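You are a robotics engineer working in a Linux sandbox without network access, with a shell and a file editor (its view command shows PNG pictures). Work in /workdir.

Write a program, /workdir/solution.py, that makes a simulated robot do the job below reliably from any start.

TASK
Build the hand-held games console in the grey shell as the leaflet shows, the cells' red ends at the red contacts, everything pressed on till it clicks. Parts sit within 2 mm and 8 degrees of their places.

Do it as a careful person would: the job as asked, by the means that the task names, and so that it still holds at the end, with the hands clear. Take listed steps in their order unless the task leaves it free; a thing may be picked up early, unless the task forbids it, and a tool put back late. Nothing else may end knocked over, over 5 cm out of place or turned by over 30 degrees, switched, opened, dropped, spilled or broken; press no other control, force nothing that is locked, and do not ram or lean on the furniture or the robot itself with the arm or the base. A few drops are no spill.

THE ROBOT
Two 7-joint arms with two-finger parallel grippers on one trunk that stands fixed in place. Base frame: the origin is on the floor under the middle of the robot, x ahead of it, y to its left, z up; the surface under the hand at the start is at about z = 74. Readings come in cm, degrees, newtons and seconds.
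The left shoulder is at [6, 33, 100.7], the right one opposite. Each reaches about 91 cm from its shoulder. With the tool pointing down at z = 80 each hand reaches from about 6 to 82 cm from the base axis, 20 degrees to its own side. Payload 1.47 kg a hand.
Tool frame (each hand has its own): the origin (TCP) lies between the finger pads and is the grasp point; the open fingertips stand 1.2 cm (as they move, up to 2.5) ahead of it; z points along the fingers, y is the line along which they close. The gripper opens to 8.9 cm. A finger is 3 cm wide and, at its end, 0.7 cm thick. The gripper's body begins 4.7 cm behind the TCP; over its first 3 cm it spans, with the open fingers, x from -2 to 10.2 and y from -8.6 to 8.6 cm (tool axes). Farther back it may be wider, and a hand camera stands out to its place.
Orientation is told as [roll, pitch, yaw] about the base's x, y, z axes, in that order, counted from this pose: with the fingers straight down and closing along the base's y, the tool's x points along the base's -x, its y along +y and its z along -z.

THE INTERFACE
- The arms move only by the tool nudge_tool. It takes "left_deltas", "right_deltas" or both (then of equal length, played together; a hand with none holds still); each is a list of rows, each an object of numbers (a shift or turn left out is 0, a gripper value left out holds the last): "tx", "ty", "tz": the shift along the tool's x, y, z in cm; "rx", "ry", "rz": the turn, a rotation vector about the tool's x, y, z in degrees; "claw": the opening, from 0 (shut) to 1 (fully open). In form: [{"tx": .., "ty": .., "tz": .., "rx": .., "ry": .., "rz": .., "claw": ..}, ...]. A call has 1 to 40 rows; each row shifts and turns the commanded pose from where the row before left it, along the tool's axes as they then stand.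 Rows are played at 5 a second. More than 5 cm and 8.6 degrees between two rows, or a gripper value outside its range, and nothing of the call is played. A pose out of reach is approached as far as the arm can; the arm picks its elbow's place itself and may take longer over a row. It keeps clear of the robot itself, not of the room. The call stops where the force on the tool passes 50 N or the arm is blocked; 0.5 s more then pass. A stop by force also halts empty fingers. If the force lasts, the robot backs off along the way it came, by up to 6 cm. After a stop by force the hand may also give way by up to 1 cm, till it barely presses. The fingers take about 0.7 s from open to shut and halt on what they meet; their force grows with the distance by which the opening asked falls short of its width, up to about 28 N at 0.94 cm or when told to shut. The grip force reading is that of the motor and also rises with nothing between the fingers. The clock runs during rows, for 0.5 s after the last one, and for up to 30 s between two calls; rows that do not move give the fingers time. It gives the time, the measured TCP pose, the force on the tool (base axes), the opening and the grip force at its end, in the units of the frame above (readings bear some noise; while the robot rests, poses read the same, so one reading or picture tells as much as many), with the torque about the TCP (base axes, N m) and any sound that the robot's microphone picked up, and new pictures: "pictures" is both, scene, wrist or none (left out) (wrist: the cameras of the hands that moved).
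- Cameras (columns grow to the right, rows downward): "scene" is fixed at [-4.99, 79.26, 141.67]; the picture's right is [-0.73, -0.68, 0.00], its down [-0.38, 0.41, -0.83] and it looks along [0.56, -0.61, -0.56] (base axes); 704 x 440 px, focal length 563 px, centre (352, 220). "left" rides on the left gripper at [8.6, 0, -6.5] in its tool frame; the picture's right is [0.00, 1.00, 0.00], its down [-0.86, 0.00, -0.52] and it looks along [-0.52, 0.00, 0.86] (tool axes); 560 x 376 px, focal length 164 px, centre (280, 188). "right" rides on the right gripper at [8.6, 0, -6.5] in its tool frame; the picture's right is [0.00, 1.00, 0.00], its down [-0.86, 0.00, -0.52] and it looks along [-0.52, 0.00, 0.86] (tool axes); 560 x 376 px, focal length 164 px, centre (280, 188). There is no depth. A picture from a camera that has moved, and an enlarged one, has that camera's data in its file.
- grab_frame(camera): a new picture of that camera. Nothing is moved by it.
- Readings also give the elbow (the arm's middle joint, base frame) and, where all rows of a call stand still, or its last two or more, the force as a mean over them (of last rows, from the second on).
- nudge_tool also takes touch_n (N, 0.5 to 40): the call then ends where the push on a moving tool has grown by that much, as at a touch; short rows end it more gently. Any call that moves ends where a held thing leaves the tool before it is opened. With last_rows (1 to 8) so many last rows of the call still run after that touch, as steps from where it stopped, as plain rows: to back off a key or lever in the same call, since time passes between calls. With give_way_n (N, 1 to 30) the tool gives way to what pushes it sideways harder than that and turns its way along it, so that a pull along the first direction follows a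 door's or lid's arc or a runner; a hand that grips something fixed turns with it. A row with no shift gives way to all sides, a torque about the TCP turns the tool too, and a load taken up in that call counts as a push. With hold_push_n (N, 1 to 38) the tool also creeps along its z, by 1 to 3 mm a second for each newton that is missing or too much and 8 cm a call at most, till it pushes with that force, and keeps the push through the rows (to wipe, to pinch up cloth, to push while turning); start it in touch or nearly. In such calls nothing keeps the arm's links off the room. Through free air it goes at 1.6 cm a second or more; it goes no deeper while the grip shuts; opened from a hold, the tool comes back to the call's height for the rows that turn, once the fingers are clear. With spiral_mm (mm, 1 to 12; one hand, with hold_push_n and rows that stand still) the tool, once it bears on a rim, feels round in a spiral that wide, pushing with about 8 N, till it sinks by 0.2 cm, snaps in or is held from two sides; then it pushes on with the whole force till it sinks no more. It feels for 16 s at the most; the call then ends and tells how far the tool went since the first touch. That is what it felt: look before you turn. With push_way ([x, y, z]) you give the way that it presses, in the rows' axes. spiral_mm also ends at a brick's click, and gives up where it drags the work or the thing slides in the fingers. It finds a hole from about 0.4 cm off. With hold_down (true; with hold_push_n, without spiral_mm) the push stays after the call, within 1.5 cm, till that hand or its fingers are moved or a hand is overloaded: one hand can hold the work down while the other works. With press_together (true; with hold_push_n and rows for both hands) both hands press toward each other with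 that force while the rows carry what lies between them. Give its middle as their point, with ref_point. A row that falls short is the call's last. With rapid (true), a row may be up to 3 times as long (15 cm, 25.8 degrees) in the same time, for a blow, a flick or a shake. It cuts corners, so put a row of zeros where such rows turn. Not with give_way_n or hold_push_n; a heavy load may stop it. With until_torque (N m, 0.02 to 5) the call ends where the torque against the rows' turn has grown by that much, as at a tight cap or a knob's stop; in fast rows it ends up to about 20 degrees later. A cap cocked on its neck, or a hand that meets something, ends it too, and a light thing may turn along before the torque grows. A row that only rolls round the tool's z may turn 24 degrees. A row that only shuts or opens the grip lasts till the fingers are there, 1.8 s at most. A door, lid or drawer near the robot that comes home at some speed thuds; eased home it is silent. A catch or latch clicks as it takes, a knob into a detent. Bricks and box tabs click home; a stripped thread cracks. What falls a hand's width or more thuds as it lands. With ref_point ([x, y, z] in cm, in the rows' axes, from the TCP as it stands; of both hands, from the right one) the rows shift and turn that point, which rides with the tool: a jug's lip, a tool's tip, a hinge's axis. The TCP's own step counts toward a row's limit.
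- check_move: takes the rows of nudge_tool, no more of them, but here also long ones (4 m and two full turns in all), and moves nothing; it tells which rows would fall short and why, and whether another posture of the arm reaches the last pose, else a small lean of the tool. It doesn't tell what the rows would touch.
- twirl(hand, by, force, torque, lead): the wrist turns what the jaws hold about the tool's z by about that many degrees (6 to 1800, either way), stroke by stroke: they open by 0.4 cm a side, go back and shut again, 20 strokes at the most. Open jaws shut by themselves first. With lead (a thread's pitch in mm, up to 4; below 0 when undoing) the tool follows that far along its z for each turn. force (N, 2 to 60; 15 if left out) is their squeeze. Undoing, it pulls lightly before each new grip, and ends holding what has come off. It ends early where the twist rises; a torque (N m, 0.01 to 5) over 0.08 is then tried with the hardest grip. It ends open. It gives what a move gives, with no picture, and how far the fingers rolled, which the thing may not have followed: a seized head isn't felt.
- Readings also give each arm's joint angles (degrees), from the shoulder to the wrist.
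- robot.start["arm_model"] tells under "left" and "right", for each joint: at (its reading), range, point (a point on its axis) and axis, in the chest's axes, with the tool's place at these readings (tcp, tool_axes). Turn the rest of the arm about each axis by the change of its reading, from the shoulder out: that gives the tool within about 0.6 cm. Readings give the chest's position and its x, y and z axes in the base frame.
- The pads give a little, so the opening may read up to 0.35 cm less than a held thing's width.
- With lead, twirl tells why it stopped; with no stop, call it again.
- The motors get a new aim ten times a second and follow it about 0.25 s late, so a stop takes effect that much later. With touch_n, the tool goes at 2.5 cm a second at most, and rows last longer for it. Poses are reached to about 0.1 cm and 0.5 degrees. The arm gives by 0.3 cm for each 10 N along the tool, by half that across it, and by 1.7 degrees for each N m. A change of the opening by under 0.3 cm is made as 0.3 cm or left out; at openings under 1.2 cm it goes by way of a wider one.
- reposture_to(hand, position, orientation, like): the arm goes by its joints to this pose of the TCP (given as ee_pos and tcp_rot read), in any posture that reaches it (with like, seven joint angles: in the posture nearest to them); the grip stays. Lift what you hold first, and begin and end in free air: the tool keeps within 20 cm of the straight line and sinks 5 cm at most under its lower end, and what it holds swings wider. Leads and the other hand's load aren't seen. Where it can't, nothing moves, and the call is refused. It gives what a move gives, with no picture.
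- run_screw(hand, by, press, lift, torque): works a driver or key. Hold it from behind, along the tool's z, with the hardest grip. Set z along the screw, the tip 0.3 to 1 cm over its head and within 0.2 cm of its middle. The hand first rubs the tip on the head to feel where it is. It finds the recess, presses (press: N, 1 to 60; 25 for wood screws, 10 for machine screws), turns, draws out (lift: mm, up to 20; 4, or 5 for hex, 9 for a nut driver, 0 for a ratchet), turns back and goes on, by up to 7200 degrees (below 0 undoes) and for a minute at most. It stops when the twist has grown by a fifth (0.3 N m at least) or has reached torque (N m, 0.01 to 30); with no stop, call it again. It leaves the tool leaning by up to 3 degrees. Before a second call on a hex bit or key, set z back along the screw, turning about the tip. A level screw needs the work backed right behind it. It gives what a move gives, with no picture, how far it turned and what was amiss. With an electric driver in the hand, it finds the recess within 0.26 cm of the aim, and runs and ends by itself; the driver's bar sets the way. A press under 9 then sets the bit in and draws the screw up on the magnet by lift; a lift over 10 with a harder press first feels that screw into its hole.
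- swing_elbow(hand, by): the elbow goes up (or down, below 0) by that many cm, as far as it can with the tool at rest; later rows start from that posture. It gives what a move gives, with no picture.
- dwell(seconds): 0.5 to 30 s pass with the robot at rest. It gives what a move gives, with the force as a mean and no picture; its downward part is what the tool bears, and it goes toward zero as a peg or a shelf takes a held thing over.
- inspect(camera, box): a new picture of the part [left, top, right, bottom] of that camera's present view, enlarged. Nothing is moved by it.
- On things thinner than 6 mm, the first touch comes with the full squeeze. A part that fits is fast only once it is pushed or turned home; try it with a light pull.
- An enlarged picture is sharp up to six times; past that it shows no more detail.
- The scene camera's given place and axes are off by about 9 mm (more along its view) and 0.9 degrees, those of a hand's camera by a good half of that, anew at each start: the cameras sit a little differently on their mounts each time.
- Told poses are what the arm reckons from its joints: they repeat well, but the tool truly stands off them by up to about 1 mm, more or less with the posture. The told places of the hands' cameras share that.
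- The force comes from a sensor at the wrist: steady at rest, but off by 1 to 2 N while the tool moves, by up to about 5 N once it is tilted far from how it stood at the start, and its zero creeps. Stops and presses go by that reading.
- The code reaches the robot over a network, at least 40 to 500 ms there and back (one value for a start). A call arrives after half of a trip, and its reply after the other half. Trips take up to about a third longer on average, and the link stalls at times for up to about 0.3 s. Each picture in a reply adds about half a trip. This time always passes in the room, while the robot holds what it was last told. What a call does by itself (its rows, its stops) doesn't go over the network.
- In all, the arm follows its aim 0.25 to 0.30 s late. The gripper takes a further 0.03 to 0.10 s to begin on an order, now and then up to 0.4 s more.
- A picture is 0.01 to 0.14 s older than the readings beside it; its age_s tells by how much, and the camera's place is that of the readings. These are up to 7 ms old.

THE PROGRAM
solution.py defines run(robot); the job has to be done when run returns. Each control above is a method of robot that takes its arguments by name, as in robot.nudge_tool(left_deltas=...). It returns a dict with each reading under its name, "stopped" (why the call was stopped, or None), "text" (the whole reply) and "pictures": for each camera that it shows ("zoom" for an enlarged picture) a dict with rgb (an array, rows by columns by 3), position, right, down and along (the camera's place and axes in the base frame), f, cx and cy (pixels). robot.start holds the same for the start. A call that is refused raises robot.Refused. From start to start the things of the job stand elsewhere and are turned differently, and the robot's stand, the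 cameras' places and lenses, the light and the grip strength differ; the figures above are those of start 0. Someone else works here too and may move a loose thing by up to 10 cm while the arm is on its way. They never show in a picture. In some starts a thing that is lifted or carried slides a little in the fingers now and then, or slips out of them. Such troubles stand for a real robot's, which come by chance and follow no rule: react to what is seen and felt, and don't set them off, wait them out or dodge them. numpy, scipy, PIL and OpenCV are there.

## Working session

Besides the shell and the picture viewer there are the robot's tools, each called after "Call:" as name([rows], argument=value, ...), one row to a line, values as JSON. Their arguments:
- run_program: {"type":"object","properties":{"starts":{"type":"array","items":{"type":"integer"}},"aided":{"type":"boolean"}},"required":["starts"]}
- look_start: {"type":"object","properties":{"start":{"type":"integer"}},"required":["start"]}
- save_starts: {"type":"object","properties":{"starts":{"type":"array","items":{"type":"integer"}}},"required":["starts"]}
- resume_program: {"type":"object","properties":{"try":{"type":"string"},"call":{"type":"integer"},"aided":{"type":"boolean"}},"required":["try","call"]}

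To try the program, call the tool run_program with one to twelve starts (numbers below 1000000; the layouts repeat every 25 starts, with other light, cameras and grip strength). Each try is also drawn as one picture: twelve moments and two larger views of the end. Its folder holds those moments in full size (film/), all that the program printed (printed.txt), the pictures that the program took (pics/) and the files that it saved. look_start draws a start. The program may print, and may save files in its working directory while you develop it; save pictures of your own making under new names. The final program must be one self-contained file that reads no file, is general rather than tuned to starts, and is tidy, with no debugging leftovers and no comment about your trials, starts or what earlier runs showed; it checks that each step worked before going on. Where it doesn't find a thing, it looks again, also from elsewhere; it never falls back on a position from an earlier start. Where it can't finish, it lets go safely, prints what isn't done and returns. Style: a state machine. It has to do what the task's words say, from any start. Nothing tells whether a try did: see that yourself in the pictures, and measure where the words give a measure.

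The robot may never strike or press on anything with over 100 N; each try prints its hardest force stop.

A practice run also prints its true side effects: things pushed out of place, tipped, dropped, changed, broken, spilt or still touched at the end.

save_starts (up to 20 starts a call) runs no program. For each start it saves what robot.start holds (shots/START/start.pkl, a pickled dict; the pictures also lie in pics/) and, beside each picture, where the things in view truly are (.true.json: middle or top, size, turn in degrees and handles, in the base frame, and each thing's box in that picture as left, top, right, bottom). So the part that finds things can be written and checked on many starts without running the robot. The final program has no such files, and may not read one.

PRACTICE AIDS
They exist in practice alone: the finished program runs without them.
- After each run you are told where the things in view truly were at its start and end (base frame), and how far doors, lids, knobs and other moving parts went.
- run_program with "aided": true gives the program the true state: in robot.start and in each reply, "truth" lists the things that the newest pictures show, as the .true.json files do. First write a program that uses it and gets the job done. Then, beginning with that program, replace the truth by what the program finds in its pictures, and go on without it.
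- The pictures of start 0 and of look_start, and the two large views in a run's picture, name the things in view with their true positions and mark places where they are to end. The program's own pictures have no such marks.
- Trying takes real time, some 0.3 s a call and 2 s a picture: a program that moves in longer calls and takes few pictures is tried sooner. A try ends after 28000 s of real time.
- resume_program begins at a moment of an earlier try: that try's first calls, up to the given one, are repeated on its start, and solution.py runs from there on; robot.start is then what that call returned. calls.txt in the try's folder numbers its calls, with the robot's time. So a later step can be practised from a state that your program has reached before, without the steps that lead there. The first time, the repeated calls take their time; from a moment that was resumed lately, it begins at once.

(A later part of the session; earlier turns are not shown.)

View /workdir/v/eps.png

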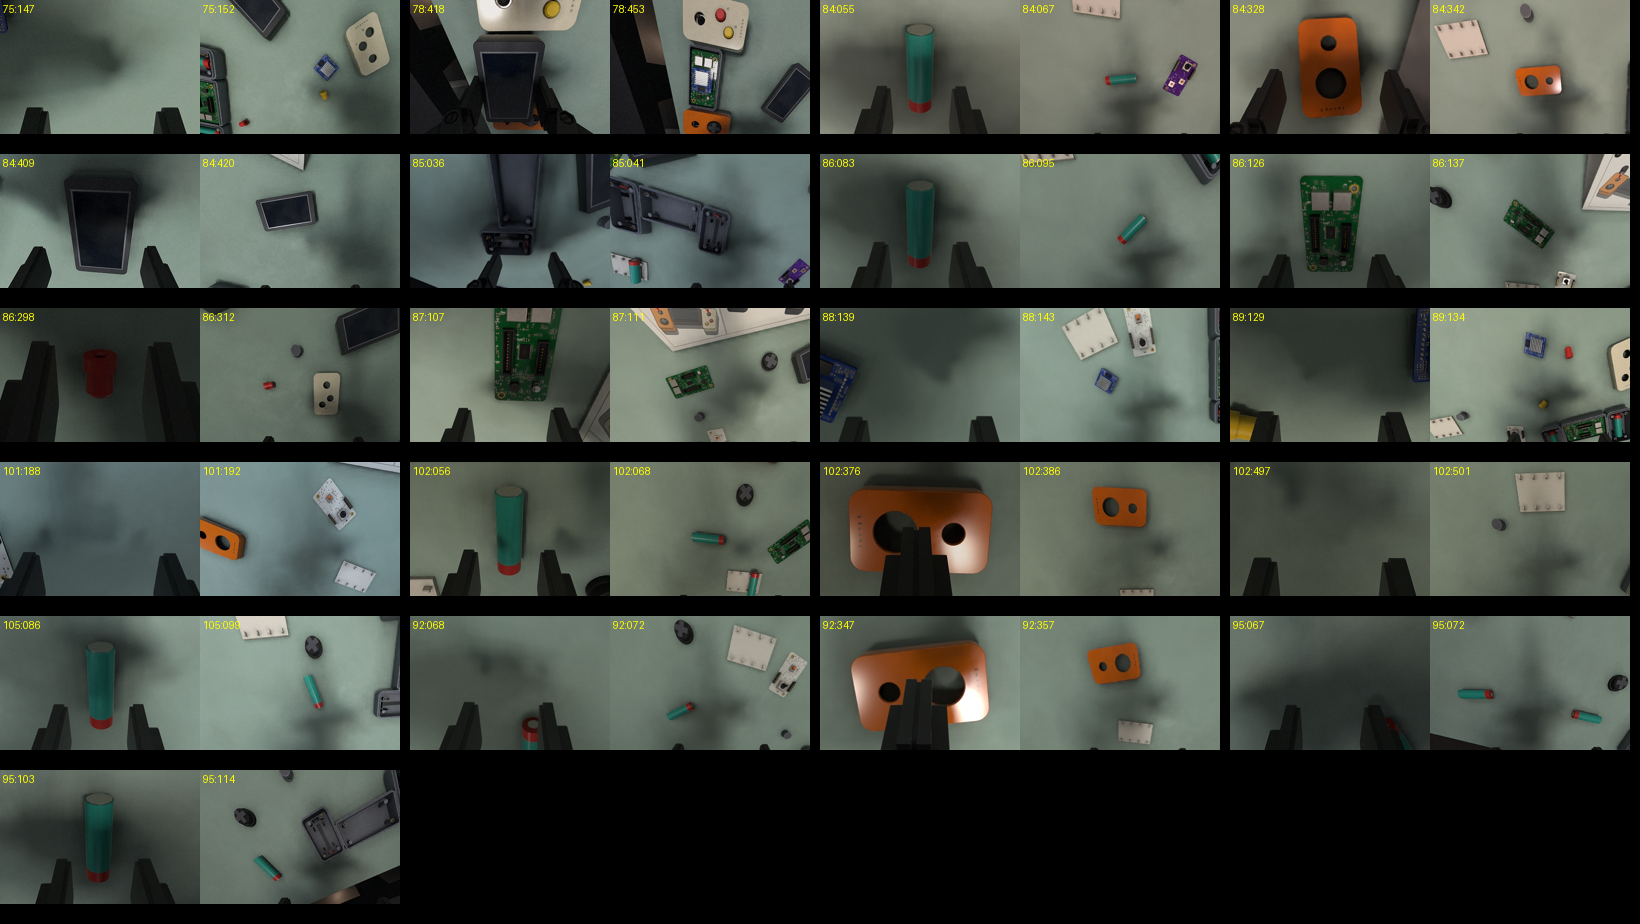

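View /workdir/v/m106.png

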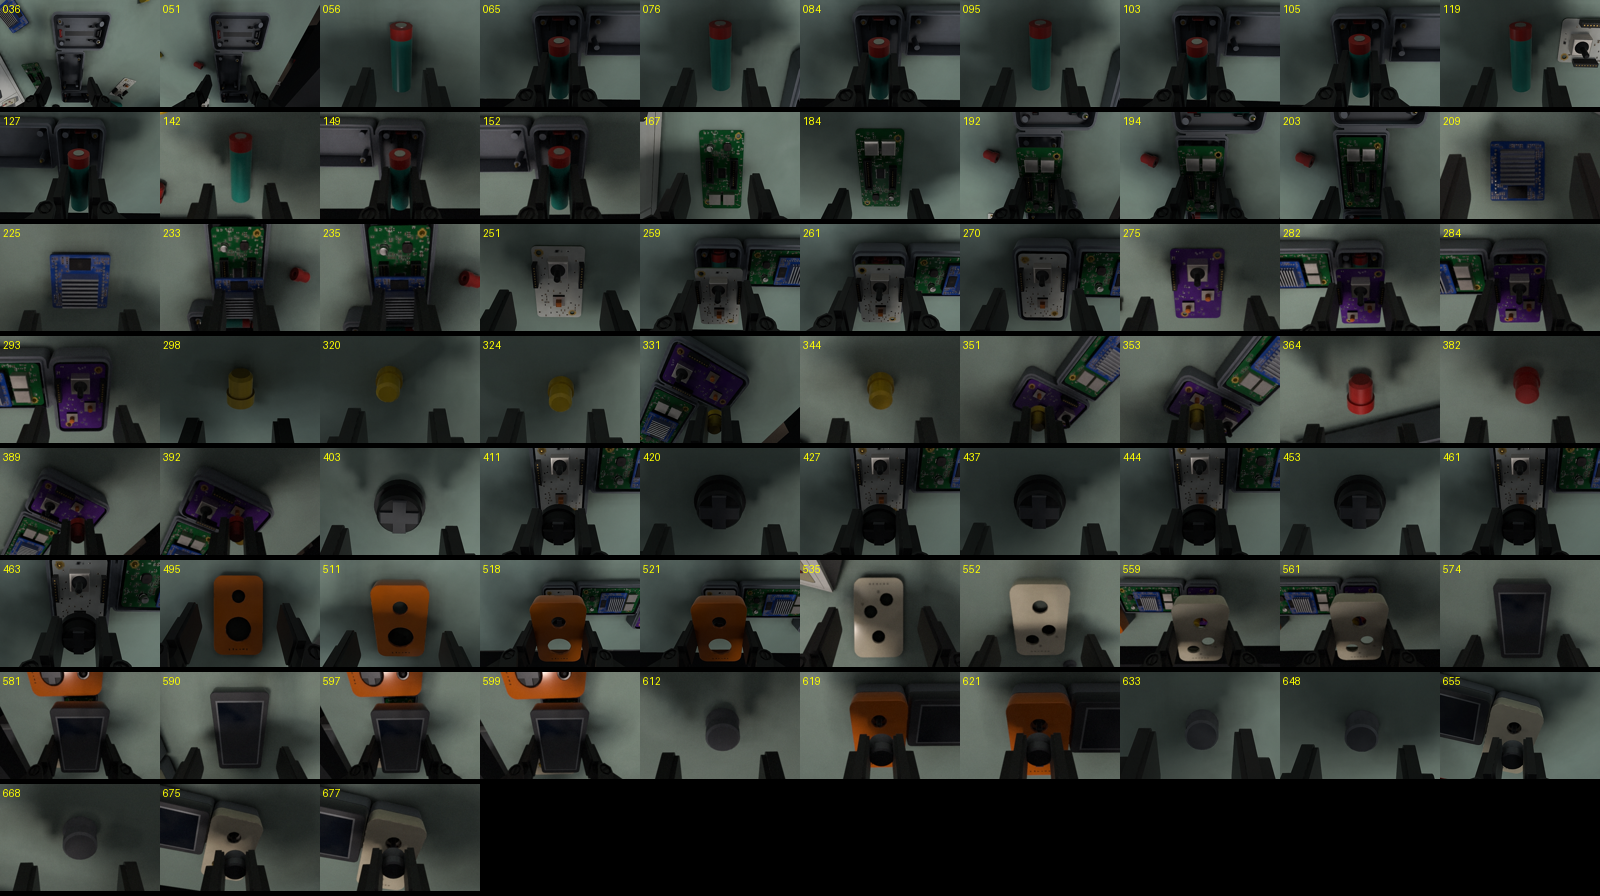

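```bash
cd /workdir && cmp solution.py runs/033_start91/solution.py && cmp solution.py runs/034_start121/solution.py && echo "final file = tested file" && grep -n -E "^import|^from|print\(" solution.py
```

```text
final file = tested file
2:import itertools
3:import math
4:from collections import namedtuple
6:import cv2
7:import numpy as np
8:from numpy.linalg import inv, norm
9:from scipy import ndimage
10:from scipy.spatial.transform import Rotation as Rot
901:    def footprint(self):
982:            return not self.inland.any() or self.inland[self.grid.cell(carry(base, thing.footprint()))].min() > 0
1009:        return distances(carry(thing.base, thing.footprint()), self.blocks(thing)).min() < 0.3
1223:        spots = [thing.footprint().max(0) * (u, v, 0) for u, v in itertools.product((0, 0.6, -0.6), repeat=2)]
1228:            swept = np.vstack([carry(thing.base, thing.footprint()) + t * pull[:3, 3] for t in np.linspace(0.2, 1, 10)])
1248:            points = spots[:, None] + carry(spin("z", turn), shell.footprint())
1775:        print("The console is built.")
1778:        print("Not done:", ", ".join(step.title for step in self.steps))
1786:            print("A hand could not be taken clear:", mishap)
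```

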